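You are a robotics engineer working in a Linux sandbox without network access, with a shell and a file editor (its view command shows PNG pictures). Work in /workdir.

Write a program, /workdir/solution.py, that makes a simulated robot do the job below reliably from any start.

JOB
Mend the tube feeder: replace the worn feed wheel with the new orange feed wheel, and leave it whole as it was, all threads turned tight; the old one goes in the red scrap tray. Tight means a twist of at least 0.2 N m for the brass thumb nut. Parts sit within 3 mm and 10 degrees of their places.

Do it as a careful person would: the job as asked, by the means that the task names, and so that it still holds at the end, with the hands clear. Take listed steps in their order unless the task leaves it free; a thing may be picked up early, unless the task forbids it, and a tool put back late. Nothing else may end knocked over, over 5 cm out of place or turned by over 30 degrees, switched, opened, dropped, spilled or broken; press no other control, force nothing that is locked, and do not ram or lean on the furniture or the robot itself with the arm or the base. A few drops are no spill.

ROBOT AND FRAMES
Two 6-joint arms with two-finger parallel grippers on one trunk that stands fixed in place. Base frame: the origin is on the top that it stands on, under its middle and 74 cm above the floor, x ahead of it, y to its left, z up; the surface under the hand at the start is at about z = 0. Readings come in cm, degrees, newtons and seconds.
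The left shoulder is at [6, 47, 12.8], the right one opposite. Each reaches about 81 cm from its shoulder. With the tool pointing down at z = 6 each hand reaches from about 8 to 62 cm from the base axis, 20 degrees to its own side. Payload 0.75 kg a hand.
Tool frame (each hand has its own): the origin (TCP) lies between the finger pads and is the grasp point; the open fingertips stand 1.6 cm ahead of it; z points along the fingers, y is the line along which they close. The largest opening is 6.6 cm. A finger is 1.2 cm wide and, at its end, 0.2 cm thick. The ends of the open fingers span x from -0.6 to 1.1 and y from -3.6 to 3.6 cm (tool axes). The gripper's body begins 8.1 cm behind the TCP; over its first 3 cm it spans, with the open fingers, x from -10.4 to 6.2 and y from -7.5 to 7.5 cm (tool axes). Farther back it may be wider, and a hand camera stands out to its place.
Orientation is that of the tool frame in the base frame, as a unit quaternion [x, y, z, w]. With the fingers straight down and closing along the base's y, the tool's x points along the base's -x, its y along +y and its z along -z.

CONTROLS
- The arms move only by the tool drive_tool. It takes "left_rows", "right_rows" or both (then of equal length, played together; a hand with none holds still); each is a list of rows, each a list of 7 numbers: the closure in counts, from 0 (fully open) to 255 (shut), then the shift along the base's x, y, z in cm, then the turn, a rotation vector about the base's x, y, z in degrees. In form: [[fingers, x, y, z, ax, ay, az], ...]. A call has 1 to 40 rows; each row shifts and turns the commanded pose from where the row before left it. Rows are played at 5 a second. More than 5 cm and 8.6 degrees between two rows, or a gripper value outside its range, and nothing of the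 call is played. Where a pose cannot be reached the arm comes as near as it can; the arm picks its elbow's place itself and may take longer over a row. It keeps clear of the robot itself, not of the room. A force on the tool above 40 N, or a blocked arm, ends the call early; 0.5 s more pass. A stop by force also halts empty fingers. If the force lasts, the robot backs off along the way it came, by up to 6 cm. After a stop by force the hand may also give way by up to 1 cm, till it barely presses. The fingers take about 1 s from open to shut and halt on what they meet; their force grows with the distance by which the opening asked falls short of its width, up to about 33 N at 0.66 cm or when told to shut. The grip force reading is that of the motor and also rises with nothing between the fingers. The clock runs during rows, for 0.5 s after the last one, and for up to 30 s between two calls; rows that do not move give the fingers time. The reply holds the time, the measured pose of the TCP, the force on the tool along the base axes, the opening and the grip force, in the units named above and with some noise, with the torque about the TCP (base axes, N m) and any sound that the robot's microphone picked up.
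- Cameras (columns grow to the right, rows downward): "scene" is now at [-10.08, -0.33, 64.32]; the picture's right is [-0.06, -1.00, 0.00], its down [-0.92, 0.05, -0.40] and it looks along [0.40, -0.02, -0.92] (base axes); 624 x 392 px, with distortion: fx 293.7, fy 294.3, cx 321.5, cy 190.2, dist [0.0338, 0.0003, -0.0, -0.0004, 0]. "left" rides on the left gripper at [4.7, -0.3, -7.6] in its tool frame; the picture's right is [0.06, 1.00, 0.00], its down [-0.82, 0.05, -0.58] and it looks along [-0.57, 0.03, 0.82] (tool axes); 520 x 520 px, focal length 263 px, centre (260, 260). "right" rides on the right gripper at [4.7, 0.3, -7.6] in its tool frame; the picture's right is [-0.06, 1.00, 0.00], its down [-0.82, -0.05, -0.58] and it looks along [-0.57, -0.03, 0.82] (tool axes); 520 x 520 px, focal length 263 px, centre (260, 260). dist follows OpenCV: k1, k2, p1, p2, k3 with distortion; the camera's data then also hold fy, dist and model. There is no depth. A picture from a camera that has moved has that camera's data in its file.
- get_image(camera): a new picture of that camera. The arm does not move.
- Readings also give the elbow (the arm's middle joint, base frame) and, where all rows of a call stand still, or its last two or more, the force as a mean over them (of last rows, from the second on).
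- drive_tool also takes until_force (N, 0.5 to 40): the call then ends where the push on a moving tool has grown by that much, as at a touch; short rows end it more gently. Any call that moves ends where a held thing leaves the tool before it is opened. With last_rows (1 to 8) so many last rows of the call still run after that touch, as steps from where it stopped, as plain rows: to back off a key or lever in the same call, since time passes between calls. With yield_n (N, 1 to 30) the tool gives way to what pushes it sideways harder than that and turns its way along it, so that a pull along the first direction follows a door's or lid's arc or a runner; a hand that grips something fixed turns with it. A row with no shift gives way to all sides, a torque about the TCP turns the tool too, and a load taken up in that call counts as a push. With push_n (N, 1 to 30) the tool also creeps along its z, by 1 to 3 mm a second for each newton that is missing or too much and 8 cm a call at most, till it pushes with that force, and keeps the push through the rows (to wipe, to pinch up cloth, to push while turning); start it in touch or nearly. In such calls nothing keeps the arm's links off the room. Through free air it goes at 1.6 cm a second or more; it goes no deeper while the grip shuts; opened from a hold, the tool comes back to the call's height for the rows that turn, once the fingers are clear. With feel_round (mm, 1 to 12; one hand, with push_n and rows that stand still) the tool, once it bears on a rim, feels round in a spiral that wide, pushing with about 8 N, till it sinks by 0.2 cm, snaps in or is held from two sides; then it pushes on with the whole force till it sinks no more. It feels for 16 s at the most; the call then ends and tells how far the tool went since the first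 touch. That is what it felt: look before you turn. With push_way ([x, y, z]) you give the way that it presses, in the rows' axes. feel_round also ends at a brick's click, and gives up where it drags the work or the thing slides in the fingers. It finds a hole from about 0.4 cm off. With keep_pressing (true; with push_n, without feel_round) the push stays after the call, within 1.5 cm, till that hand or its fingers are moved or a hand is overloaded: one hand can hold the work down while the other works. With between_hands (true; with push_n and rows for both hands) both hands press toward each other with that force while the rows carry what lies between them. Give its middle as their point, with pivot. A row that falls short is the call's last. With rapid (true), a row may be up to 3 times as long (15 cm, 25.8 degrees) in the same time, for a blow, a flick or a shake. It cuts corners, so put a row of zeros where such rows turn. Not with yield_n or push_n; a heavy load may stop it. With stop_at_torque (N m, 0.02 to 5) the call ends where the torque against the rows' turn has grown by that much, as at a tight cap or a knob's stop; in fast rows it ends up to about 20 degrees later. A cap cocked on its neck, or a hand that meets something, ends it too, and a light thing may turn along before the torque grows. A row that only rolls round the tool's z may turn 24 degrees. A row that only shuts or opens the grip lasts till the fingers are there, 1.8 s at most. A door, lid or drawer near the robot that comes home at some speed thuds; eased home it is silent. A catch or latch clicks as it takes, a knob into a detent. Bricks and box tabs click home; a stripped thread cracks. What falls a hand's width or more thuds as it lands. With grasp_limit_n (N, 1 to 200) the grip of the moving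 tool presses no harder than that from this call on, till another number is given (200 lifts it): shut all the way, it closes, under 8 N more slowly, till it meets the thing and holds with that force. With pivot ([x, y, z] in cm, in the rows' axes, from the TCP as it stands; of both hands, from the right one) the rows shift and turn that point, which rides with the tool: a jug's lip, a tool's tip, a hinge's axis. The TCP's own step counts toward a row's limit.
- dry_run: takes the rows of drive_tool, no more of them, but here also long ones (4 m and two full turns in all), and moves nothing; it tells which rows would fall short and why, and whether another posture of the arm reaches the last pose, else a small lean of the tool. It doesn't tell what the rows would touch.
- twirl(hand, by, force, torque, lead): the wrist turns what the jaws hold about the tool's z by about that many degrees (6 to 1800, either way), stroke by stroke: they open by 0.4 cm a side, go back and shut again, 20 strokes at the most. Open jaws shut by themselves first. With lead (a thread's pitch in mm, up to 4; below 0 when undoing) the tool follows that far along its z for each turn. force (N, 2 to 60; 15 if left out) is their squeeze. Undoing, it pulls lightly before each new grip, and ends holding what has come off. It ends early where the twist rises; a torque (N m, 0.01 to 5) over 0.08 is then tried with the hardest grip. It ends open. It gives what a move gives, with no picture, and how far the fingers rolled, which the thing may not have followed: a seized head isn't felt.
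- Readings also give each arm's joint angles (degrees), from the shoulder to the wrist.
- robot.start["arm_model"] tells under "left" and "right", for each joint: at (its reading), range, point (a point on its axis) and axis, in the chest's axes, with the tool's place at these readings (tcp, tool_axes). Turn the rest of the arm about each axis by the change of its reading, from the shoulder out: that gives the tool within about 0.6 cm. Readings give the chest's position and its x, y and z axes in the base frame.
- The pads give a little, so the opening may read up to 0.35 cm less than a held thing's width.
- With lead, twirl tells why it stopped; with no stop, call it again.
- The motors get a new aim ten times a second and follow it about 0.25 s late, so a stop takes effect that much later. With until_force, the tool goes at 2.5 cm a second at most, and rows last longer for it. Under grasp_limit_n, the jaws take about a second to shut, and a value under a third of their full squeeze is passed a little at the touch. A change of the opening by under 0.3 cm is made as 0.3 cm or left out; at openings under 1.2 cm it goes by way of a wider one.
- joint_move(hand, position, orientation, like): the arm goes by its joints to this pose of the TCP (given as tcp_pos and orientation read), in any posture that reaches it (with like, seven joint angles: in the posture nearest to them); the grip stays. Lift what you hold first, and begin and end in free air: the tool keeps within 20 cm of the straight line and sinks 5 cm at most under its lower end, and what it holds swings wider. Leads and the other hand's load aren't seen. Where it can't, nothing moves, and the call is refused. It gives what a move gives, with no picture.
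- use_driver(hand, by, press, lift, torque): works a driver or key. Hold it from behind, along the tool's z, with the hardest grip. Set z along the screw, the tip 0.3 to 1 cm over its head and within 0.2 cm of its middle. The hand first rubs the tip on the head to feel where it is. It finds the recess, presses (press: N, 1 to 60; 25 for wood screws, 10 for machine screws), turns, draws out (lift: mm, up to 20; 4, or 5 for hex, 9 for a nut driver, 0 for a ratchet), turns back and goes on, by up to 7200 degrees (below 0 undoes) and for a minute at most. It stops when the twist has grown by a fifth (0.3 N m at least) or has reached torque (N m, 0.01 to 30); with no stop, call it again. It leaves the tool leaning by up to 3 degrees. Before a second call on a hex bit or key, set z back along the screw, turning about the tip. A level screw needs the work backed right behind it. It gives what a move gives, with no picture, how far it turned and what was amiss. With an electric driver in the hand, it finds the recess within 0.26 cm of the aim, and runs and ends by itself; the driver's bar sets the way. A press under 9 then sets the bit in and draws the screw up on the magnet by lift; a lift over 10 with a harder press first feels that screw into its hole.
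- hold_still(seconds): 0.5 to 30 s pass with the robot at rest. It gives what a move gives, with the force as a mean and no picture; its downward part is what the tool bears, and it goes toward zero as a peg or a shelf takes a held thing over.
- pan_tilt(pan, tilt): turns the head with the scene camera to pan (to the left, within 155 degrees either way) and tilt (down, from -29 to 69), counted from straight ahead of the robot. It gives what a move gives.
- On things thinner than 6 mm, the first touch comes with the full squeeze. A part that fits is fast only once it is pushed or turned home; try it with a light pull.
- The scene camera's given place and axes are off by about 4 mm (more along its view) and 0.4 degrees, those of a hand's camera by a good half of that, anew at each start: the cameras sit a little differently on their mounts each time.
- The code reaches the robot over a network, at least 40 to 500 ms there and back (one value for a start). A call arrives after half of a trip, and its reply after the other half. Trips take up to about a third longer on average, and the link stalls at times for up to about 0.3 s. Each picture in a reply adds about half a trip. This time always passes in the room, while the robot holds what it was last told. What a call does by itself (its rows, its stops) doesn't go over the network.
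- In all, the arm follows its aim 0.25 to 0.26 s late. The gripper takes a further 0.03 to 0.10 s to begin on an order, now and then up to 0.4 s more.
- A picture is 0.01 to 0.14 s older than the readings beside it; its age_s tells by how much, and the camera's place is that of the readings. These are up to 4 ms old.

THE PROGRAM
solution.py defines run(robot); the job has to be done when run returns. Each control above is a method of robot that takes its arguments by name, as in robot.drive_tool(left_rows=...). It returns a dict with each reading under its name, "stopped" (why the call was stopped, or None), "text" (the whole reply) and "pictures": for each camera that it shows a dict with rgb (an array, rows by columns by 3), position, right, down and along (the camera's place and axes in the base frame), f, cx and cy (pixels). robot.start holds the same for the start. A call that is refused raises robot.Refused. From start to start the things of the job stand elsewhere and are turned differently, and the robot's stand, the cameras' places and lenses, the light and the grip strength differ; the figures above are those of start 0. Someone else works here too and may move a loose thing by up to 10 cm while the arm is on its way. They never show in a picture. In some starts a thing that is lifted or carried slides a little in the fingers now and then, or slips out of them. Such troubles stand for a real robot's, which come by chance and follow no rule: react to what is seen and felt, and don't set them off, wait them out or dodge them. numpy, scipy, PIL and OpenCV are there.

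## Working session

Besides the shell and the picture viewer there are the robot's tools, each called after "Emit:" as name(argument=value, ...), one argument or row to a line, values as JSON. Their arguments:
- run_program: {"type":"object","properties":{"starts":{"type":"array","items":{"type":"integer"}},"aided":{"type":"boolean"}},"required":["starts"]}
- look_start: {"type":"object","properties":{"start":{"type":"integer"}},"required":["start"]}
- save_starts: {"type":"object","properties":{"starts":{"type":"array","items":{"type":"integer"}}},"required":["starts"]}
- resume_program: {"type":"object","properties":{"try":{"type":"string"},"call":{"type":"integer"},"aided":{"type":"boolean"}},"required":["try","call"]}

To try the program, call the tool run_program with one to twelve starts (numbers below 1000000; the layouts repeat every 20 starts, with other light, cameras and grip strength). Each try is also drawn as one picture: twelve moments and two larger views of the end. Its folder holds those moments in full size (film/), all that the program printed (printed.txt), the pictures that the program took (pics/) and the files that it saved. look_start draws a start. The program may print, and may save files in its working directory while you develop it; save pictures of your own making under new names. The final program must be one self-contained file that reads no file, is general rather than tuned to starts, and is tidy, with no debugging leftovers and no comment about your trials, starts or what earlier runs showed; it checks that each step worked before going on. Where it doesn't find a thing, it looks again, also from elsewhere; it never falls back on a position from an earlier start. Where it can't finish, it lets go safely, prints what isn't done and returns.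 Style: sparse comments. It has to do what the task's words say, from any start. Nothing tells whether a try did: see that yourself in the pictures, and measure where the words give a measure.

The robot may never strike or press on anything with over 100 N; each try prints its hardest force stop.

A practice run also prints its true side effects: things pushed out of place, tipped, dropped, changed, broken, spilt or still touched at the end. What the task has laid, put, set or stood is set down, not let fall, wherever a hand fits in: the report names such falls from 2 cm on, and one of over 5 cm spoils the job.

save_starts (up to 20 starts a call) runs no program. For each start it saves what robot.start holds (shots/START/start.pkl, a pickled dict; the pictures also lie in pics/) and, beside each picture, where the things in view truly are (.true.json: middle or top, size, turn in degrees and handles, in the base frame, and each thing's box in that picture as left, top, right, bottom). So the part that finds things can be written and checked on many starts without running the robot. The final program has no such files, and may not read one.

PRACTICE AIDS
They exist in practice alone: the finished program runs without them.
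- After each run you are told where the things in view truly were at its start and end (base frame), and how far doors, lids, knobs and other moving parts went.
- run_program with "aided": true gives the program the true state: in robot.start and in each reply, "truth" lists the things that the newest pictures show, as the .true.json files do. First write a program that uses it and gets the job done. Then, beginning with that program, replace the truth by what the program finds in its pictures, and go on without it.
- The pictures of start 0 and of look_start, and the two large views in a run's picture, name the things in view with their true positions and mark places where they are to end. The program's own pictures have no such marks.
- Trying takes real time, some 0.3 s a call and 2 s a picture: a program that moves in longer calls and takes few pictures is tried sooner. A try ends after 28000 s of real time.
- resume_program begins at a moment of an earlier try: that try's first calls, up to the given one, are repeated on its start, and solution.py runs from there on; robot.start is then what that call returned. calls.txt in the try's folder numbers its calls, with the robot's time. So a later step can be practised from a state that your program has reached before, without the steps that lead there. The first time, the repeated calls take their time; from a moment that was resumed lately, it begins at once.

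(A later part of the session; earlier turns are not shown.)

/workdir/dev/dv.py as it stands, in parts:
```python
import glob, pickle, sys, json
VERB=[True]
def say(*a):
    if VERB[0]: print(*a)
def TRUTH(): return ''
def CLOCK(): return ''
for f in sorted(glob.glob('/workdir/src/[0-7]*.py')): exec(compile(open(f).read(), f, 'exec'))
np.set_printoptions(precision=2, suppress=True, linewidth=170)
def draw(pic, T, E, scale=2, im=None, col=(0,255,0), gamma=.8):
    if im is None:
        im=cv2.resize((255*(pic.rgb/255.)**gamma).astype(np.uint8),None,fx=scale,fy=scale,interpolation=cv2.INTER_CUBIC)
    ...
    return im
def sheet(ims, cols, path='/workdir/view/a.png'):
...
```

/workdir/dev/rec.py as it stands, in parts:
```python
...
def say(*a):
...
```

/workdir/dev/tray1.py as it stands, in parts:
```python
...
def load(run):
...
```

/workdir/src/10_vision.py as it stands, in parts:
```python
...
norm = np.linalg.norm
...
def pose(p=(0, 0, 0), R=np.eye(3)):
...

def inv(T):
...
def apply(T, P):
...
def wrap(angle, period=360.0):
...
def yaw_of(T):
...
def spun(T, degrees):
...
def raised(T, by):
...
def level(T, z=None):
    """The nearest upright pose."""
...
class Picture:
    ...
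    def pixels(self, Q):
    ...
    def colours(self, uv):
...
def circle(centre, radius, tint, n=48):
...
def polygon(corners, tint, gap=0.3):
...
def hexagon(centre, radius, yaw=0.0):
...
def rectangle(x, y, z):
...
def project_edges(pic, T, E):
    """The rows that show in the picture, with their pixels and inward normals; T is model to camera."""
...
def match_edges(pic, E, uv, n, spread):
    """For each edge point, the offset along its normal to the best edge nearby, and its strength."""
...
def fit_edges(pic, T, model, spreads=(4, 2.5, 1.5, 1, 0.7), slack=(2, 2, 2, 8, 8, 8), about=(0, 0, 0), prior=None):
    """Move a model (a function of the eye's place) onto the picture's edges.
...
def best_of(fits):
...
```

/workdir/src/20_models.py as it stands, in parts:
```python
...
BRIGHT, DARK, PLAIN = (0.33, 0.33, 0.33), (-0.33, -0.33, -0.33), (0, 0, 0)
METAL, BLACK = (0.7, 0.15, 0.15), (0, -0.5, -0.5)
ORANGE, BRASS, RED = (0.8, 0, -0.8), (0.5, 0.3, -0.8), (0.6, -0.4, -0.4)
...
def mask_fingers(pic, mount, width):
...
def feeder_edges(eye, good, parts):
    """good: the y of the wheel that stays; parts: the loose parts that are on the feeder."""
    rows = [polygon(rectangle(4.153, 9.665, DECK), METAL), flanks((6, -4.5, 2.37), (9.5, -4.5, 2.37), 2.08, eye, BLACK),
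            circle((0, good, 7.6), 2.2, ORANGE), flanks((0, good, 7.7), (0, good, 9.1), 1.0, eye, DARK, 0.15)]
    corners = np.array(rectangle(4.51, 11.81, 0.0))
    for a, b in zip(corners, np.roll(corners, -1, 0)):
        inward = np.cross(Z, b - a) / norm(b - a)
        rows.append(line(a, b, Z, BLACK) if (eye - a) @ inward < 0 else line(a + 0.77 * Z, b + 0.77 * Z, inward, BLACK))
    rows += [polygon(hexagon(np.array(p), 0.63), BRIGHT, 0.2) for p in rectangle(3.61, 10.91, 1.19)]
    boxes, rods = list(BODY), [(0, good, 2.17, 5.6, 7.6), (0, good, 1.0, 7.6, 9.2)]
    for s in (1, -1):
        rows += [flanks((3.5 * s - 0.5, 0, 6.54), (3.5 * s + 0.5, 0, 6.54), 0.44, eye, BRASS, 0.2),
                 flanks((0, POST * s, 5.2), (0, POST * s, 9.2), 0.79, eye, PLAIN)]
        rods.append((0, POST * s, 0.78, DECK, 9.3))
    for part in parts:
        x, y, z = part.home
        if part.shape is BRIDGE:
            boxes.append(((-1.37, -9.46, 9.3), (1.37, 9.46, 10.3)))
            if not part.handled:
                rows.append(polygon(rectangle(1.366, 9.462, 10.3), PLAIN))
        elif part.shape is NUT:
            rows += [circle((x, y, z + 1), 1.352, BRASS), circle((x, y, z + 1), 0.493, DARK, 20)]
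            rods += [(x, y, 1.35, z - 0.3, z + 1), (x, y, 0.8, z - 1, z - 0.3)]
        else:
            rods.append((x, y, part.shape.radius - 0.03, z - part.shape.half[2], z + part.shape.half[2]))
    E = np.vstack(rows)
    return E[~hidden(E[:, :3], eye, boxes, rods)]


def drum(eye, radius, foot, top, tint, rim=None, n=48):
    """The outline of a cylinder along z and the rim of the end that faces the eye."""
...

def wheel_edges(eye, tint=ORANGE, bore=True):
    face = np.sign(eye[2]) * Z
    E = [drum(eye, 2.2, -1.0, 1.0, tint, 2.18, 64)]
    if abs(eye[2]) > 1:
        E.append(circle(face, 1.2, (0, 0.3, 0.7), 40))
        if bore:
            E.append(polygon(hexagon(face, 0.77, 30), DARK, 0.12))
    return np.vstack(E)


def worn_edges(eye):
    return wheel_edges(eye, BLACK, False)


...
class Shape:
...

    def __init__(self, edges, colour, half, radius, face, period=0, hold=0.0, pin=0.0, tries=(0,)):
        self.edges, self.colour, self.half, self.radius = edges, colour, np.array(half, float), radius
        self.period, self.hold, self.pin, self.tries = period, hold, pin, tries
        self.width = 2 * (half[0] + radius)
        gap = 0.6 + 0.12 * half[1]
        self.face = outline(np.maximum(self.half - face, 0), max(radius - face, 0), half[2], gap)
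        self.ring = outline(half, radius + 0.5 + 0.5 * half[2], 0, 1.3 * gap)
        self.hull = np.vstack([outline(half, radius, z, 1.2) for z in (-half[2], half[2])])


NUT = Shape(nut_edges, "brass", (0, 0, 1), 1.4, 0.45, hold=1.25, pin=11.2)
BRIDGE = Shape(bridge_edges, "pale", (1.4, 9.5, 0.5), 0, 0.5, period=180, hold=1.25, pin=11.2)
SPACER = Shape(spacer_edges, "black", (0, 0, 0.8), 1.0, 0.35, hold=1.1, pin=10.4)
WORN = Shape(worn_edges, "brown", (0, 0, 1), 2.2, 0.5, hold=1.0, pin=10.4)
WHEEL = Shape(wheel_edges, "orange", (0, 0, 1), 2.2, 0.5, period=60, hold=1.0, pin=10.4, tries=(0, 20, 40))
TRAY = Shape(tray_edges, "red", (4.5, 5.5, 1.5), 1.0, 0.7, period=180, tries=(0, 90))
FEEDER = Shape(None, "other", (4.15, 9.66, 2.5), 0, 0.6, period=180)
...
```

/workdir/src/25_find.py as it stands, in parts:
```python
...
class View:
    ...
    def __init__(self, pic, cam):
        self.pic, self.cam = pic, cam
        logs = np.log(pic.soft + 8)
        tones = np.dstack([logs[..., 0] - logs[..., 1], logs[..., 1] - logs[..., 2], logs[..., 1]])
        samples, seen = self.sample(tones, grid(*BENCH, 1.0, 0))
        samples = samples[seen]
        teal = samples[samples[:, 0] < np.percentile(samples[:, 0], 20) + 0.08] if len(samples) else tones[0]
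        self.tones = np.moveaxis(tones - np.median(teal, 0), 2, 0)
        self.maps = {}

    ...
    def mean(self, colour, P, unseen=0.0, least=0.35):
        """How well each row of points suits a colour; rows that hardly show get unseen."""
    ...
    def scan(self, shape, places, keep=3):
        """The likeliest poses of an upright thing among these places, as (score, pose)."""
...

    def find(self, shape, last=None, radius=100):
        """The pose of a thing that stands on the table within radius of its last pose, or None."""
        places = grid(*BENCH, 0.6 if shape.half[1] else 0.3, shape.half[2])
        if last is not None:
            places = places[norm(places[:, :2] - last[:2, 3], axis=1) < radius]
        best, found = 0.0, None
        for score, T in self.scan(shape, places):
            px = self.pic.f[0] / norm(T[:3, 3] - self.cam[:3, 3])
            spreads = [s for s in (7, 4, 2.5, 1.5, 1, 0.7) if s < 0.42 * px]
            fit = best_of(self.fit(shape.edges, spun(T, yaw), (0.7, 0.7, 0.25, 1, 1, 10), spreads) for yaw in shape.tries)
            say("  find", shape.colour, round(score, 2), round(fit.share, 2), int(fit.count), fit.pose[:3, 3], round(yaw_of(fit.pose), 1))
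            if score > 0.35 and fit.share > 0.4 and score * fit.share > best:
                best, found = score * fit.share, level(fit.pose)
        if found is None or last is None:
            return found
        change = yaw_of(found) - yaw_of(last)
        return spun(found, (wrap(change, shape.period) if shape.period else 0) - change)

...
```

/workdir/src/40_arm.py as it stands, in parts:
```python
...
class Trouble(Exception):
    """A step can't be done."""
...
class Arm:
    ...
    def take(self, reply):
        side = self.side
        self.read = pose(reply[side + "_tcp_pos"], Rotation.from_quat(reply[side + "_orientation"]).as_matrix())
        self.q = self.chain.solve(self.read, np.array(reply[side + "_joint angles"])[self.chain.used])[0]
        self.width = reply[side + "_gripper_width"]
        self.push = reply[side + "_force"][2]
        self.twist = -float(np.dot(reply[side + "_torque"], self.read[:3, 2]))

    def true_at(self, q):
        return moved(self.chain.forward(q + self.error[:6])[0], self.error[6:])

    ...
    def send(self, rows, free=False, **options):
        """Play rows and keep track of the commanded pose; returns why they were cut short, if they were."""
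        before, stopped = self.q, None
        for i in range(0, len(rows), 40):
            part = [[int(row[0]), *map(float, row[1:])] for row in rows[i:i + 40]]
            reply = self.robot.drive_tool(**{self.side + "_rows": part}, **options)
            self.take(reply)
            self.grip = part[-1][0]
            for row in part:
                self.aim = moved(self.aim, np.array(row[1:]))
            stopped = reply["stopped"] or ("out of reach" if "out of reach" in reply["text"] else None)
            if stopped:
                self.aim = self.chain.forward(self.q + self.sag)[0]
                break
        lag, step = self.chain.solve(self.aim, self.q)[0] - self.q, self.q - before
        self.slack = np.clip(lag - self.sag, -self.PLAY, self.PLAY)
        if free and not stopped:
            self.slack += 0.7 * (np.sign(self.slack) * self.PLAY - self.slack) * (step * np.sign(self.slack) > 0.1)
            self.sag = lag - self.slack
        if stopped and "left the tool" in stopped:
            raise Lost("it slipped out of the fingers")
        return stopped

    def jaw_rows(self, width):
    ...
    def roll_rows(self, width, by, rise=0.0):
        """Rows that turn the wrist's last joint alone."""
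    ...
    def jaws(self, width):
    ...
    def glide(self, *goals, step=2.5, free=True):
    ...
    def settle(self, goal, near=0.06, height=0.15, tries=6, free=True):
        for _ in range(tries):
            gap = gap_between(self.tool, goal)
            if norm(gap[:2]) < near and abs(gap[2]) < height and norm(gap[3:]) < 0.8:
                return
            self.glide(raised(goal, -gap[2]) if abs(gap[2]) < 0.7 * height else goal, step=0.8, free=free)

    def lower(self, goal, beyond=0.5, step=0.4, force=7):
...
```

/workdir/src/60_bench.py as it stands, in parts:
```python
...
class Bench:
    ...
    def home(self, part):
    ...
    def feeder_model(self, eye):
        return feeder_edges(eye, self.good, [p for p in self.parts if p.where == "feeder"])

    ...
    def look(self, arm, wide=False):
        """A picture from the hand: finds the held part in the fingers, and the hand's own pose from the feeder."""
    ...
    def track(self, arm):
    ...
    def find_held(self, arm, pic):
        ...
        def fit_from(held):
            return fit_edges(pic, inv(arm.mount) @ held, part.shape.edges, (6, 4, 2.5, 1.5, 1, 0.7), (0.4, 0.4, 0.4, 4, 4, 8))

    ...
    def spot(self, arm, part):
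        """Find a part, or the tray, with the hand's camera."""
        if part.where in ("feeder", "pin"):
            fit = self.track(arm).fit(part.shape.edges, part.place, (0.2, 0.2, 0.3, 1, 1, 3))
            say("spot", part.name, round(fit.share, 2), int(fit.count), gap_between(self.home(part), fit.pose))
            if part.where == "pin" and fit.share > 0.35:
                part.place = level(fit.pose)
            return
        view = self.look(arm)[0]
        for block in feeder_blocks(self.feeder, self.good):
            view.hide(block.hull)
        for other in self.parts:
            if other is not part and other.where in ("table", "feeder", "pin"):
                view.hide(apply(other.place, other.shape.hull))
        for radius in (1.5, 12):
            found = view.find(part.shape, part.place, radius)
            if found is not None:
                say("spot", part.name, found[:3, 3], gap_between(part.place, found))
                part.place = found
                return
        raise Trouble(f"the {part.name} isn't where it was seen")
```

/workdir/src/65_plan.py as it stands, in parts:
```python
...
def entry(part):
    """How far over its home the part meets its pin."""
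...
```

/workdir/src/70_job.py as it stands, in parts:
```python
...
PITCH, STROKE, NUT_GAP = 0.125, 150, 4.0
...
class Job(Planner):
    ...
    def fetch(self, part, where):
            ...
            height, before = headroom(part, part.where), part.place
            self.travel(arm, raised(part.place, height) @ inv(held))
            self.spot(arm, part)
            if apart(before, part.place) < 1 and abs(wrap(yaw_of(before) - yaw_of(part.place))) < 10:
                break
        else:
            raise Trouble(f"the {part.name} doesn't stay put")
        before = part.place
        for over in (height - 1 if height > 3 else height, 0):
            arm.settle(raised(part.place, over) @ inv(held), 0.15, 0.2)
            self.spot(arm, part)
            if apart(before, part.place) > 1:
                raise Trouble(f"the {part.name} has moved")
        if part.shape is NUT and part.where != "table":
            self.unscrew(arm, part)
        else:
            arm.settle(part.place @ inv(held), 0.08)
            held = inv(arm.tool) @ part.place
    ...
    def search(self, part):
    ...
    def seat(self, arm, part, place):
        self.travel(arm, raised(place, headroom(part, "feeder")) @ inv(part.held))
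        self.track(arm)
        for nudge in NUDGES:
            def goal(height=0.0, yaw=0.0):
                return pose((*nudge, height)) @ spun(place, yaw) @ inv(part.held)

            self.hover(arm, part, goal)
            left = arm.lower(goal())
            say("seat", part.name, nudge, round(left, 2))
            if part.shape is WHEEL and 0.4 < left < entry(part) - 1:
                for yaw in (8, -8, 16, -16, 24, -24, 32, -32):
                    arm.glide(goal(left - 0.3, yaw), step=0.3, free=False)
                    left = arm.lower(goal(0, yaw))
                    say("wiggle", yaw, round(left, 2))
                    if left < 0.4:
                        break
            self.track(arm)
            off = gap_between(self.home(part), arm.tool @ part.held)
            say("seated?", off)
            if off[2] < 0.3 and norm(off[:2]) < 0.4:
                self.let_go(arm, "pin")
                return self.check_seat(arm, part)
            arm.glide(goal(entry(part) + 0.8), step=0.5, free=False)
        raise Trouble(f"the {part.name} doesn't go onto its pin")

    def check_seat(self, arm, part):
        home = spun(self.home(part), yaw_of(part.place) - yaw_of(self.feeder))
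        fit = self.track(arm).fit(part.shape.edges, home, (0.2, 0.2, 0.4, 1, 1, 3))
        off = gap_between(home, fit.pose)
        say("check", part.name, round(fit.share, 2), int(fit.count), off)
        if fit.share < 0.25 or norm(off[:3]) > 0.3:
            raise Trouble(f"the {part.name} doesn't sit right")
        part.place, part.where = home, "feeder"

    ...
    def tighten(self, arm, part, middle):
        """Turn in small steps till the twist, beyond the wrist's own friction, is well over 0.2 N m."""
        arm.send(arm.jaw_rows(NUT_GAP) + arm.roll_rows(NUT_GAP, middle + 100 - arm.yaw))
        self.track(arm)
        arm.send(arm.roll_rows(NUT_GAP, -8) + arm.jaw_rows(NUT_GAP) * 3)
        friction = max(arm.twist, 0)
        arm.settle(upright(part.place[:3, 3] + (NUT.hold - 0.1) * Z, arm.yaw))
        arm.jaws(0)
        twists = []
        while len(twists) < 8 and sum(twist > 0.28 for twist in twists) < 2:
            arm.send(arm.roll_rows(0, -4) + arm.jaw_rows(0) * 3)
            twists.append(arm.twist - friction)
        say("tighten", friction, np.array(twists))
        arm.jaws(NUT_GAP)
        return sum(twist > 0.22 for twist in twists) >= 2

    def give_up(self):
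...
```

```bash
cd /workdir && cat > dev/hex1.py <<'E'
exec(open('/workdir/dev/tray1.py').read().split("if __name__")[0])
VERB[0]=False
def bore_turn(pic,T,tint):
    scores=[]
    yaws=np.arange(-30,30,2.)
    for yaw in yaws:
        face=np.sign(inv(T)[2,3])*Z
        E,uv,n=project_edges(pic,T,polygon(hexagon(face,0.77,30+yaw),tint,0.12))
        if len(E)<6: return None,0
        off,st=match_edges(pic,E,uv,n,0.7)
        scores.append((st*np.exp(-0.5*(off/0.8)**2)).mean())
    scores=np.array(scores); c=(scores*np.exp(1j*np.radians(6*yaws))).mean()
    return np.degrees(np.angle(c))/6,abs(c),yaws[scores.argmax()],scores.max()
out=[]
for run in sys.argv[1:]:
    log,views=pickle.load(open(f'/workdir/runs/{run}/log.pkl','rb'))
    get=load(run)
    import re
    L=open(f'/workdir/runs/{run}/log.txt').read().split('\n')
    idx=sorted({int(re.search(r' p(\d+)\]',l).group(1)) for l in L if 'spot new wheel' in l or 'held new wheel' in l})
    for i in idx:
        pic,v,o=get(i); mask_fingers(pic,v['mount'],v['width'])
        good=[p for p in v['parts'] if p[0]=='worn wheel'][0]
        ts=[t for t in o['truth'] if t['name']=='orange feed wheel']
        n,w,pl,h=[p for p in v['parts'] if p[0]=='new wheel'][0]
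        cam=v['tool']@v['mount']
        T=v['tool']@h if v['held']=='new wheel' else pl
        t=min(ts,key=lambda t:norm(t['centre']-T[:3,3]))
        fit=fit_edges(pic,inv(cam)@T,lambda e:wheel_edges(e,bore=False),(7,4,2.5,1.5,1,.7),(.5,.5,.3,2,2,.01))
        y0=yaw_of(cam@fit.pose)
        r=[bore_turn(pic,fit.pose,tint) for tint in (DARK,PLAIN)]
        print(run,i,w,round(fit.share,2),'old',round(wrap(y0-t['yaw'],60)),*[(round(wrap(y0+a[0]-t['yaw'],60),1),round(a[1],2),round(wrap(y0+a[2]-t['yaw'],60),1),round(a[3],2)) for a in r])
        c=np.rint(pic.pixels(apply(fit.pose,Z))).astype(int); out.append(cv2.resize(np.pad(pic.rgb,((50,50),(50,50),(0,0)))[c[1]:c[1]+100,c[0]:c[0]+100],None,fx=1.8,fy=1.8,interpolation=cv2.INTER_CUBIC))
sheet(out[:60],10)
E
python3 dev/hex1.py 010_start18 010_start1 010_start0 010_start9 | sed 's/np.float64//g'
```

```text
010_start18 57 table 0.87 old -2 ((25.9), (0.07), (28.0), (0.67)) ((25.9), (0.07), (28.0), (0.67))
010_start18 58 table 0.89 old -30 ((28.7), (0.09), (-29.8), (0.8)) ((28.6), (0.09), (-29.8), (0.8))
010_start18 59 table 0.85 old -29 ((29.6), (0.06), (-28.9), (0.68)) ((29.6), (0.06), (-28.9), (0.68))
010_start18 60 table 0.71 old -28 ((13.9), (0.01), (14.2), (0.42)) ((5.1), (0.01), (14.2), (0.43))
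010_start18 61 hand 0.7 old -2 ((23.8), (0.01), (25.6), (0.41)) ((22.7), (0.01), (25.6), (0.41))
010_start18 62 hand 0.66 old -3 ((-18.9), (0.01), (-24.9), (0.4)) ((-7.6), (0.01), (3.1), (0.4))
010_start18 63 hand 0.66 old -4 ((-15.4), (0.01), (-25.9), (0.37)) ((-7.0), (0.01), (4.1), (0.38))
010_start18 64 hand 0.67 old -6 ((-2.1), (0.0), (3.6), (0.38)) ((2.1), (0.01), (3.6), (0.4))
010_start18 65 hand 0.62 old -28 ((-29.2), (0.09), (-29.9), (0.64)) ((-29.1), (0.08), (-29.9), (0.64))
010_start18 66 hand 0.67 old -30 ((-29.8), (0.05), (-29.7), (0.54)) ((-29.8), (0.05), (-29.7), (0.54))
010_start18 67 hand 0.65 old -30 ((-28.6), (0.1), (-29.5), (0.73)) ((-28.6), (0.1), (-29.5), (0.73))
010_start18 68 hand 0.65 old -30 ((-18.8), (0.01), (-15.7), (0.4)) ((-18.5), (0.01), (-15.7), (0.4))
010_start1 62 table 0.91 old -12 ((-29.7), (0.07), (30.0), (0.74)) ((-29.7), (0.07), (30.0), (0.74))
010_start1 63 table 0.89 old -30 ((-29.7), (0.08), (28.4), (0.82)) ((-29.7), (0.08), (28.4), (0.82))
010_start1 64 table 0.89 old 30 ((29.2), (0.04), (29.6), (0.6)) ((29.2), (0.04), (29.6), (0.6))
010_start1 65 table 0.76 old 29 ((-1.3), (0.02), (15.4), (0.35)) ((0.6), (0.03), (3.4), (0.39))
010_start1 66 hand 0.75 old -29 ((-27.2), (0.03), (-28.9), (0.38)) ((-17.0), (0.01), (-28.9), (0.39))
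010_start1 67 hand 0.73 old -26 ((-29.0), (0.02), (26.0), (0.38)) ((11.6), (0.0), (26.0), (0.35))
010_start1 68 hand 0.73 old -25 ((-28.7), (0.03), (-26.7), (0.46)) ((-28.2), (0.01), (-26.7), (0.43))
010_start1 69 hand 0.73 old -23 ((-22.9), (0.02), (-22.6), (0.47)) ((-21.4), (0.02), (-20.6), (0.45))
010_start1 70 hand 0.73 old -24 ((27.0), (0.02), (24.1), (0.4)) ((13.4), (0.01), (2.1), (0.37))
010_start1 71 hand 0.62 old -28 ((22.3), (0.01), (14.1), (0.4)) ((21.8), (0.01), (14.1), (0.4))
010_start0 49 table 0.85 old 19 ((29.0), (0.12), (29.1), (0.9)) ((29.0), (0.12), (29.1), (0.9))
010_start0 50 table 0.88 old 27 ((29.4), (0.1), (29.3), (0.81)) ((29.4), (0.1), (29.3), (0.81))
010_start0 53 table 0.86 old 19 ((29.6), (0.11), (29.0), (0.85)) ((29.6), (0.11), (29.0), (0.85))
010_start0 54 table 0.84 old 27 ((29.2), (0.11), (29.4), (0.84)) ((29.2), (0.11), (29.4), (0.84))
010_start0 57 table 0.87 old 19 ((29.0), (0.11), (29.0), (0.85)) ((29.0), (0.11), (29.0), (0.85))
010_start0 58 table 0.86 old -29 ((29.9), (0.09), (-28.9), (0.78)) ((29.9), (0.09), (-28.9), (0.78))
010_start0 59 table 0.87 old -28 ((28.2), (0.07), (-30.0), (0.69)) ((28.2), (0.07), (-30.0), (0.69))
010_start0 60 table 0.71 old -28 ((-8.4), (0.01), (-12.2), (0.38)) ((-8.7), (0.01), (-12.2), (0.39))
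010_start0 61 hand 0.73 old -25 ((29.4), (0.02), (24.9), (0.36)) ((28.7), (0.01), (24.9), (0.37))
010_start0 62 hand 0.73 old -28 ((28.5), (0.03), (24.5), (0.42)) ((27.3), (0.02), (24.5), (0.42))
010_start0 63 hand 0.72 old -28 ((-11.4), (0.01), (-14.1), (0.39)) ((-8.5), (0.01), (-14.1), (0.4))
010_start0 64 table 0.86 old -28 ((-28.5), (0.05), (-26.1), (0.57)) ((-28.5), (0.05), (-26.1), (0.57))
010_start0 66 table 0.89 old 17 ((29.1), (0.07), (29.1), (0.68)) ((29.1), (0.07), (29.1), (0.68))
010_start0 67 table 0.89 old -28 ((29.5), (0.1), (-29.7), (0.82)) ((29.5), (0.1), (-29.7), (0.82))
010_start0 68 table 0.88 old -29 ((29.2), (0.09), (29.3), (0.75)) ((29.2), (0.09), (29.3), (0.75))
010_start0 69 table 0.73 old -29 ((3.8), (0.01), (13.2), (0.44)) ((3.9), (0.01), (13.2), (0.44))
010_start0 70 hand 0.7 old -30 ((-29.5), (0.08), (-29.6), (0.66)) ((-29.5), (0.08), (-29.6), (0.66))
010_start0 71 hand 0.63 old -30 ((29.4), (0.12), (-29.7), (0.8)) ((-30.0), (0.12), (-29.7), (0.83))
010_start0 72 hand 0.6 old 30 ((29.8), (0.04), (29.7), (0.5)) ((-30.0), (0.03), (29.7), (0.49))
010_start0 73 hand 0.64 old 30 ((29.5), (0.14), (29.7), (0.94)) ((29.5), (0.13), (29.7), (0.93))
010_start0 74 hand 0.62 old 29 ((-27.9), (0.03), (-20.6), (0.36)) ((-28.1), (0.03), (-20.6), (0.36))
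010_start9 49 table 0.92 old 20 ((-30.0), (0.1), (29.8), (0.86)) ((-30.0), (0.1), (29.8), (0.86))
010_start9 50 table 0.88 old 28 ((29.0), (0.08), (28.4), (0.76)) ((29.0), (0.08), (28.4), (0.76))
010_start9 51 table 0.74 old -29 ((-1.0), (0.01), (-14.7), (0.44)) ((-1.1), (0.01), (-14.7), (0.44))
010_start9 52 hand 0.72 old -29 ((28.9), (0.02), (22.6), (0.44)) ((29.1), (0.02), (22.6), (0.44))
010_start9 53 hand 0.66 old -30 ((29.5), (0.14), (-30.0), (0.92)) ((29.5), (0.14), (-30.0), (0.92))
010_start9 54 hand 0.67 old -30 ((29.3), (0.05), (-29.7), (0.61)) ((29.3), (0.05), (-29.7), (0.61))
010_start9 55 hand 0.66 old -30 ((29.6), (0.13), (-29.8), (0.9)) ((29.6), (0.13), (-29.8), (0.9))
010_start9 56 hand 0.65 old -30 ((15.4), (0.0), (16.5), (0.37)) ((15.1), (0.0), (18.5), (0.38))
```

View /workdir/view/a.png

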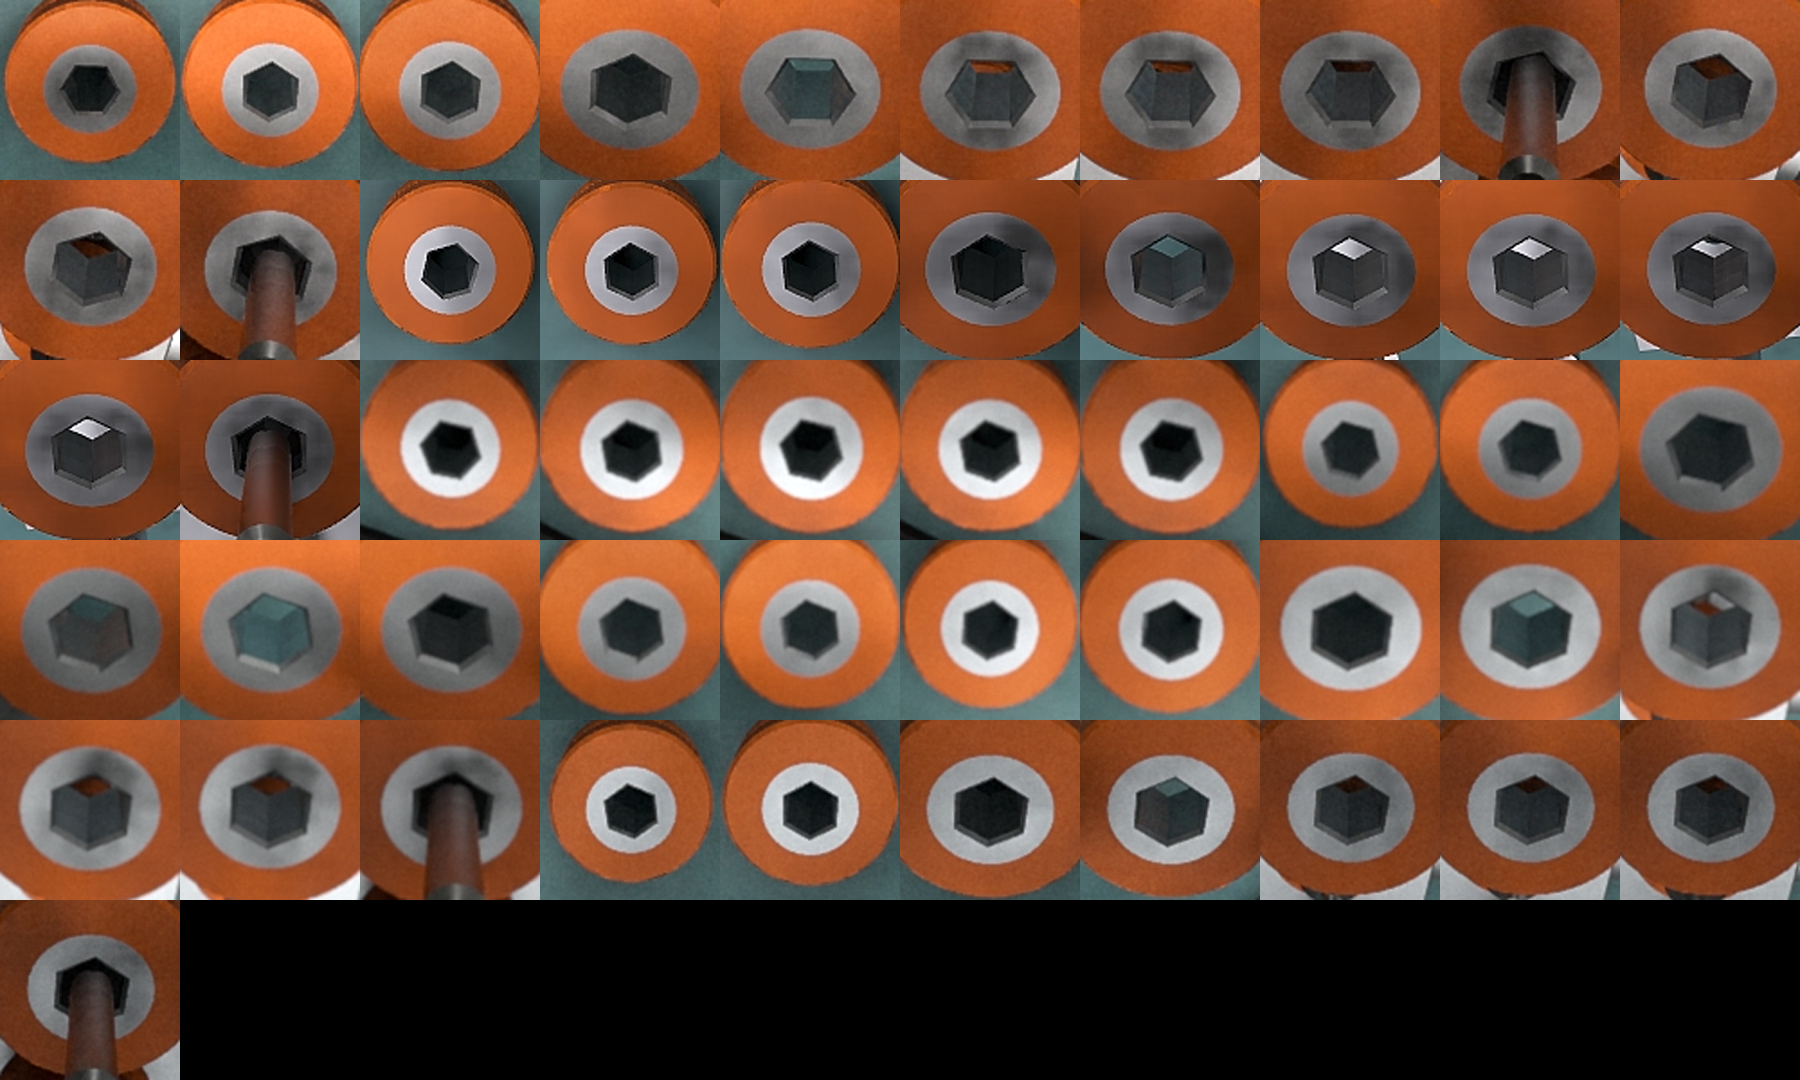

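```bash
cd /workdir && python3 - <<'E'
s=open('dev/hex1.py').read()
a=s.index('def bore_turn'); b=s.index('out=[]')
s=s[:a]+'''def bore_turn(pic,T,tint):
    x,y=np.meshgrid(*2*[np.arange(-1.2,1.21,0.03)])
    face=pic.colours(pic.pixels(apply(T,np.dstack([x,y,0*x+np.sign(inv(T)[2,3])])))).mean(2)
    gy,gx=np.gradient(cv2.GaussianBlur(face,(0,0),tint))
    g=(gx+1j*gy)[(np.hypot(x,y)<1.0)&(np.hypot(x,y)>0.45)&(gx*x+gy*y>0)]
    c=(abs(g)**2*np.exp(6j*np.angle(g))).sum()/(abs(g)**2).sum()
    return np.degrees(np.angle(c))/6,abs(c)
'''+s[b:]
s=s.replace("(DARK,PLAIN)","(0.7,1.3)").replace("*[(round(wrap(y0+a[0]-t['yaw'],60),1),round(a[1],2),round(wrap(y0+a[2]-t['yaw'],60),1),round(a[3],2)) for a in r]","*['%.1f %.2f |'%(wrap(y0+a[0]-t['yaw']+30,60),a[1]) for a in r]")
open('dev/hex1.py','w').write(s)
E
python3 dev/hex1.py 010_start18 010_start1 010_start0 010_start9 | cut -c5- | paste - - 
```

```text
start18 57 table 0.87 old -2 -0.6 0.69 | -0.6 0.68 |	start18 58 table 0.89 old -30 0.2 0.79 | 0.1 0.76 |
start18 59 table 0.85 old -29 0.2 0.81 | 0.1 0.78 |	start18 60 table 0.71 old -28 0.2 0.76 | 0.2 0.73 |
start18 61 hand 0.7 old -2 0.0 0.71 | 0.0 0.64 |	start18 62 hand 0.66 old -3 1.8 0.60 | 2.5 0.52 |
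start18 63 hand 0.66 old -4 1.9 0.57 | 2.6 0.47 |	start18 64 hand 0.67 old -6 0.1 0.62 | -0.0 0.57 |
start18 65 hand 0.62 old -28 2.0 0.48 | 1.5 0.42 |	start18 66 hand 0.67 old -30 0.4 0.74 | 0.3 0.69 |
start18 67 hand 0.65 old -30 0.5 0.71 | 0.5 0.67 |	start18 68 hand 0.65 old -30 0.3 0.70 | 0.2 0.64 |
start1 62 table 0.91 old -12 0.4 0.76 | 0.4 0.76 |	start1 63 table 0.89 old -30 0.5 0.80 | 0.5 0.78 |
start1 64 table 0.89 old 30 -0.4 0.80 | -0.5 0.78 |	start1 65 table 0.76 old 29 1.5 0.74 | 1.9 0.70 |
start1 66 hand 0.75 old -29 0.2 0.60 | -0.0 0.53 |	start1 67 hand 0.73 old -26 1.1 0.68 | 0.8 0.65 |
start1 68 hand 0.73 old -25 1.7 0.66 | 1.3 0.63 |	start1 69 hand 0.73 old -23 2.4 0.62 | 2.1 0.56 |
start1 70 hand 0.73 old -24 1.5 0.60 | 1.5 0.54 |	start1 71 hand 0.62 old -28 0.4 0.65 | 0.3 0.59 |
start0 49 table 0.85 old 19 -0.8 0.79 | -0.8 0.76 |	start0 50 table 0.88 old 27 -1.0 0.78 | -1.0 0.76 |
start0 53 table 0.86 old 19 -0.7 0.78 | -0.7 0.75 |	start0 54 table 0.84 old 27 -1.1 0.78 | -1.1 0.75 |
start0 57 table 0.87 old 19 -1.1 0.78 | -1.2 0.76 |	start0 58 table 0.86 old -29 -0.6 0.78 | -0.5 0.75 |
start0 59 table 0.87 old -28 -0.7 0.76 | -0.7 0.72 |	start0 60 table 0.71 old -28 -0.6 0.79 | -0.6 0.77 |
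start0 61 hand 0.73 old -25 -1.1 0.68 | -1.2 0.63 |	start0 62 hand 0.73 old -28 -0.6 0.58 | -0.4 0.52 |
start0 63 hand 0.72 old -28 -0.2 0.76 | 0.0 0.73 |	start0 64 table 0.86 old -28 -0.4 0.79 | -0.4 0.77 |
start0 66 table 0.89 old 17 -1.2 0.78 | -1.3 0.76 |	start0 67 table 0.89 old -28 -0.6 0.79 | -0.6 0.76 |
start0 68 table 0.88 old -29 -0.4 0.79 | -0.4 0.76 |	start0 69 table 0.73 old -29 -0.8 0.81 | -0.8 0.77 |
start0 70 hand 0.7 old -30 0.2 0.80 | 0.1 0.76 |	start0 71 hand 0.63 old -30 -1.3 0.59 | -1.8 0.53 |
start0 72 hand 0.6 old 30 -0.2 0.61 | -0.2 0.55 |	start0 73 hand 0.64 old 30 -0.5 0.66 | -0.5 0.60 |
start0 74 hand 0.62 old 29 -0.3 0.65 | -0.6 0.59 |	start9 49 table 0.92 old 20 0.2 0.81 | 0.2 0.79 |
start9 50 table 0.88 old 28 0.1 0.81 | 0.0 0.78 |	start9 51 table 0.74 old -29 -0.1 0.81 | -0.0 0.78 |
start9 52 hand 0.72 old -29 0.2 0.81 | 0.2 0.78 |	start9 53 hand 0.66 old -30 0.2 0.76 | 0.2 0.72 |
start9 54 hand 0.67 old -30 0.8 0.76 | 0.8 0.72 |	start9 55 hand 0.66 old -30 0.5 0.76 | 0.4 0.71 |
start9 56 hand 0.65 old -30 1.2 0.73 | 1.3 0.70 |	
```

```bash
cd /workdir && python3 - <<'E'
import re
def sub(path, old, new, n=1):
    s=open(path).read()
    assert s.count(old)>=1, (path, old)
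    assert n!=1 or s.count(old)==1, (path, old, s.count(old))
    open(path,'w').write(s.replace(old,new))
m='src/20_models.py'
sub(m,'''        x, y, z = part.home
        if part.shape is BRIDGE:
            boxes.append(((-1.37, -9.46, 9.3), (1.37, 9.46, 10.3)))
            if not part.handled:
                rows.append(polygon(rectangle(1.366, 9.462, 10.3), PLAIN))
        elif part.shape is NUT:
            rows += [circle((x, y, z + 1), 1.352, BRASS), circle((x, y, z + 1), 0.493, DARK, 20)]
            rods += [(x, y, 1.35, z - 0.3, z + 1), (x, y, 0.8, z - 1, z - 0.3)]
''','''        x, y, z = part.home if part.where == "feeder" else (*part.home[:2], part.place[2, 3])
        if part.shape is BRIDGE:
            boxes.append(((-1.37, -9.46, z - 0.5), (1.37, 9.46, z + 0.5)))
            if not part.handled:
                rows.append(polygon(rectangle(1.366, 9.462, 10.3), PLAIN))
        elif part.shape is NUT:
            if part.where == "feeder":
                rows += [circle((x, y, z + 1), 1.352, BRASS), circle((x, y, z + 1), 0.493, DARK, 20)]
            rods += [(x, y, 1.35, z - 0.3, z + 1), (x, y, 0.8, z - 1, z - 0.3)]
''')
sub(m,'''def wheel_edges(eye, tint=ORANGE, bore=True):
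    face = np.sign(eye[2]) * Z
    E = [drum(eye, 2.2, -1.0, 1.0, tint, 2.18, 64)]
    if abs(eye[2]) > 1:
        E.append(circle(face, 1.2, (0, 0.3, 0.7), 40))
        if bore:
            E.append(polygon(hexagon(face, 0.77, 30), DARK, 0.12))
    return np.vstack(E)


def worn_edges(eye):
    return wheel_edges(eye, BLACK, False)
''','''def wheel_edges(eye, tint=ORANGE):
    E = [drum(eye, 2.2, -1.0, 1.0, tint, 2.18, 64)]
    if abs(eye[2]) > 1:
        E.append(circle(np.sign(eye[2]) * Z, 1.2, (0, 0.3, 0.7), 40))
    return np.vstack(E)


def worn_edges(eye):
    return wheel_edges(eye, BLACK)


def bore_turn(pic, T):
    """How far a wheel's six-sided bore is turned from having its flats toward x."""
    x, y = np.meshgrid(*2 * [np.arange(-1.2, 1.21, 0.03)])
    face = pic.colours(pic.pixels(apply(T, np.dstack([x, y, np.full_like(x, np.sign(inv(T)[2, 3]))])))).mean(2)
    gy, gx = np.gradient(cv2.GaussianBlur(face, (0, 0), 0.7))
    slopes = (gx + 1j * gy)[(np.hypot(x, y) < 1.0) & (np.hypot(x, y) > 0.45) & (gx * x + gy * y > 0)]
    return np.degrees(np.angle((abs(slopes) ** 2 * np.exp(6j * np.angle(slopes))).sum())) / 6
''')
sub(m,'''period=0, hold=0.0, pin=0.0, tries=(0,)):''','''period=0, hold=0.0, pin=0.0):''')
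sub(m,'''        self.period, self.hold, self.pin, self.tries = period, hold, pin, tries
''','''        self.period, self.hold, self.pin = period, hold, pin
''')
sub(m,'''for z in (-half[2], half[2])])

''','''for z in (-half[2], half[2])])

    def fit(self, pic, T, spreads, slack):
        fit = fit_edges(pic, T, self.edges, spreads, slack)
        return fit._replace(pose=spun(fit.pose, bore_turn(pic, fit.pose))) if self is WHEEL else fit

''')
sub(m,'period=180, hold=1.25, pin=11.2','period=180, hold=1.4, pin=11.2')
sub(m,', tries=(0, 20, 40)','')
sub(m,', tries=(0, 90)','')
f='src/25_find.py'
sub(f,'''        samples = samples[seen]
''','''        samples = samples[seen & (abs(samples[:, 1]) < 0.3)]
''')
sub(f,'''    def find(self, shape, last=None, radius=100):''','''    def locate(self, shape, T, slack, reach=0.15):
        """Fit a thing that is within about reach (cm) of a pose."""
        px = self.pic.f[0] / norm(T[:3, 3] - self.cam[:3, 3])
        spreads = [s for s in (14, 10, 7, 4, 2.5, 1.5) if s < reach * px] + [1, 0.7]
        fit = shape.fit(self.pic, inv(self.cam) @ T, spreads, slack)
        return fit._replace(pose=self.cam @ fit.pose)

    def find(self, shape, last=None, radius=100):''')
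sub(f,'''        for score, T in self.scan(shape, places):
            px = self.pic.f[0] / norm(T[:3, 3] - self.cam[:3, 3])
            spreads = [s for s in (7, 4, 2.5, 1.5, 1, 0.7) if s < 0.42 * px]
            fit = best_of(self.fit(shape.edges, spun(T, yaw), (0.7, 0.7, 0.25, 1, 1, 10), spreads) for yaw in shape.tries)
''','''        starts = [T for _, T in self.scan(shape, places)]
        if shape is TRAY:
            starts += [spun(T, 90) for T in starts]
        for T in starts + ([] if last is None else [level(last, shape.half[2])]):
            fit = self.locate(shape, T, (0.7, 0.7, 0.25, 1, 1, 10), 0.9 if shape is TRAY else 0.42)
            score = self.mean(shape.colour, apply(fit.pose, shape.face)) * self.mean("table", apply(fit.pose, shape.ring), 0.5)
''')
sub(f,"if score > 0.35 and fit.share > 0.4 and","if score > 0.3 and fit.share > 0.42 and")
b='src/60_bench.py'
sub(b,'[p for p in self.parts if p.where == "feeder"])','[p for p in self.parts if p.where in ("feeder", "pin")])')
sub(b,'''return fit_edges(pic, inv(arm.mount) @ held, part.shape.edges, (6''','''return part.shape.fit(pic, inv(arm.mount) @ held, (6''')
sub(b,'''self.track(arm).fit(part.shape.edges, part.place, (0.2, 0.2, 0.3, 1, 1, 3))''','''self.track(arm).locate(part.shape, part.place, (0.2, 0.2, 0.3, 1, 1, 3), 0.2)''')
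a='src/40_arm.py'
sub(a,'''        if free and not stopped:
''','''        if free and not stopped and not self.touches():
''')
sub(a,'''        self.push = reply[side + "_force"][2]
''','''        self.drag, self.push = norm(reply[side + "_force"][:2]), reply[side + "_force"][2]
''')
sub(a,'''    def true_at(self, q):''','''    def touches(self):
        return abs(self.push) > 6.5 or self.drag > 14

    def true_at(self, q):''')
sub(a,'''                return
            self.glide(raised(goal, -gap[2])''','''                return
            if self.push > 6.5:
                goal, gap[2] = raised(goal, max(-gap[2], 0) + 0.15), height
            self.glide(raised(goal, -gap[2])''')
j='src/70_job.py'
sub(j,'''        for over in (height - 1 if height > 3 else height, 0):
            arm.settle(raised(part.place, over) @ inv(held), 0.15, 0.2)''','''        for over in (height - 1 if height > 3 else height, 0.5):
            arm.settle(raised(part.place, over) @ inv(held), 0.15, 0.2)''')
sub(j,'''                view = self.look(arm)[0]
                fit = view.fit(part.shape.edges, part.place, (0.5, 0.5, 0.3, 1, 1, 5))
                say("in tray", round(fit.share, 2), fit.pose[:3, 3], view.mean("brown", apply(fit.pose, part.shape.face)))
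                return
''','''                brown = self.look(arm)[0].mean("brown", apply(part.place, part.shape.face))
                say("in tray", brown)
                if brown < 0.4:
                    part.where = "lost"
                    raise Trouble(f"the {part.name} isn't in the tray")
                return
''')
sub(j,'''            if part.shape is WHEEL and 0.4 < left < entry(part) - 1:''','''            if part.shape is WHEEL and 0.8 < left < entry(part) - 1:''')
sub(j,'''                    if left < 0.4:''','''                    if left < 0.8:''')
sub(j,'''            if off[2] < 0.3 and norm(off[:2]) < 0.4:''','''            if off[2] < (0.9 if part.shape is WHEEL else 0.35) and norm(off[:2]) < 0.4:''')
sub(j,'''        fit = self.track(arm).fit(part.shape.edges, home, (0.2, 0.2, 0.4, 1, 1, 3))''','''        fit = self.track(arm).locate(part.shape, home, (0.2, 0.2, 0.4, 1, 1, 3), 0.2)''')
sub(j,'''        twists = []
        while len(twists) < 8 and sum(twist > 0.28 for twist in twists) < 2:
            arm.send(arm.roll_rows(0, -4) + arm.jaw_rows(0) * 3)
            twists.append(arm.twist - friction)
        say("tighten", friction, np.array(twists))
        arm.jaws(NUT_GAP)
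        return sum(twist > 0.22 for twist in twists) >= 2
''','''        twists, most = [0, 0], 0
        while len(twists) < 16 and most < 0.3:
            arm.send(arm.roll_rows(0, -5) + arm.jaw_rows(0) * 3)
            twists.append(arm.twist - friction)
            most = max(most, np.mean(twists[-3:]))
        say("tighten", friction, np.array(twists), most)
        arm.jaws(NUT_GAP)
        return most > 0.23
''')
E
./build.sh dev/rec.py && sed -n 1,40p dev/plan1.py
```

```text
# offline: perception on start pictures + planning of the whole sequence with a fake robot
from dv import *
import time
class Fake:
    class Refused(Exception): pass
    def __init__(s,st): s.start=st
    def get_image(s,camera): return {'pictures':s.start['pictures']}
    def dry_run(s,**k): return {'text':'every row is in reach'}
def teleport(arm,*goals,**k):
    for A,B in zip([arm.tool,*goals],goals):
        for T in arm.between(A,B,4):
            arm.q,ok=arm.joints_for(T,arm.q); assert ok,T
    arm.aim=arm.tool
Arm.glide=teleport
for s in eval(sys.argv[1]):
    t0=time.time(); VERB[0]=False
    j=Job(Fake(pickle.load(open(f'/workdir/shots/{s}/start.pkl','rb'))))
    for a in j.arms: a.glide(a.rest)
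    assert j.find_feeder(); j.take_stock(); out=[]
    print('START',s,j.feeder[:2,3],j.good,'tray',j.tray.place[:2,3]-j.feeder[:2,3],round(yaw_of(j.tray.place)),'wheel',j.parts[-1].place[:2,3],'leaf',j.leaflet[:2,3],round(yaw_of(j.leaflet)))
    *upper,worn,new=j.parts
    try:
      for part,where in [(p,'table') for p in upper]+[(worn,'tray')]+[(p,'feeder') for p in [new]+upper[::-1]]:
        for _ in range(3):
            if part.where==where: break
            arm,held=j.choose_grasp(part,where); arm.width=opening(part)
            j.travel(arm,raised(part.place,headroom(part,part.where))@inv(held)); y0=arm.yaw
            part.held,part.where,arm.part=held,'hand',part; arm.width=part.shape.width
            place=None if where=='table' else j.choose_placing(arm,part,where); w=where
            if place is None: place=j.choose_spot(arm,part,where); w='table'
            j.travel(arm,raised(place,headroom(part,w))@inv(held))
            out.append(f"{part.name[:6]}:{arm.side[0]}{y0:.0f}/{tilt_of(held):.0f}>{w[:2]}{arm.yaw:.0f}"+(f"({place[0,3]:.0f},{place[1,3]:.0f})" if w=='table' else ''))
            part.place,part.where,arm.part=place,w,None; j.park(arm)
    except Trouble as e: out.append(f'TROUBLE {part.name} {e}')
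    print('   ',' '.join(out),f'{time.time()-t0:.0f}s',flush=True)
    if len(sys.argv)>2:
        print([(p.name,p.where) for p in j.parts])
        o=j.picks(part,part.place,part.where,j.onward(part,where),j.blocks(part)); print(len(o),[(round(e,1),a.side,round(yaw_of(part.place@inv(h)))) for e,a,h in o[:5]])
        for a in j.arms: print(a.tool,a.q)
        tool=part.place@inv(grasps(part.shape)[18]); print(tool,[round(float(clearance(apply(tool,hand_points(3.5)),[b])),1) for b in j.blocks(part)])
```

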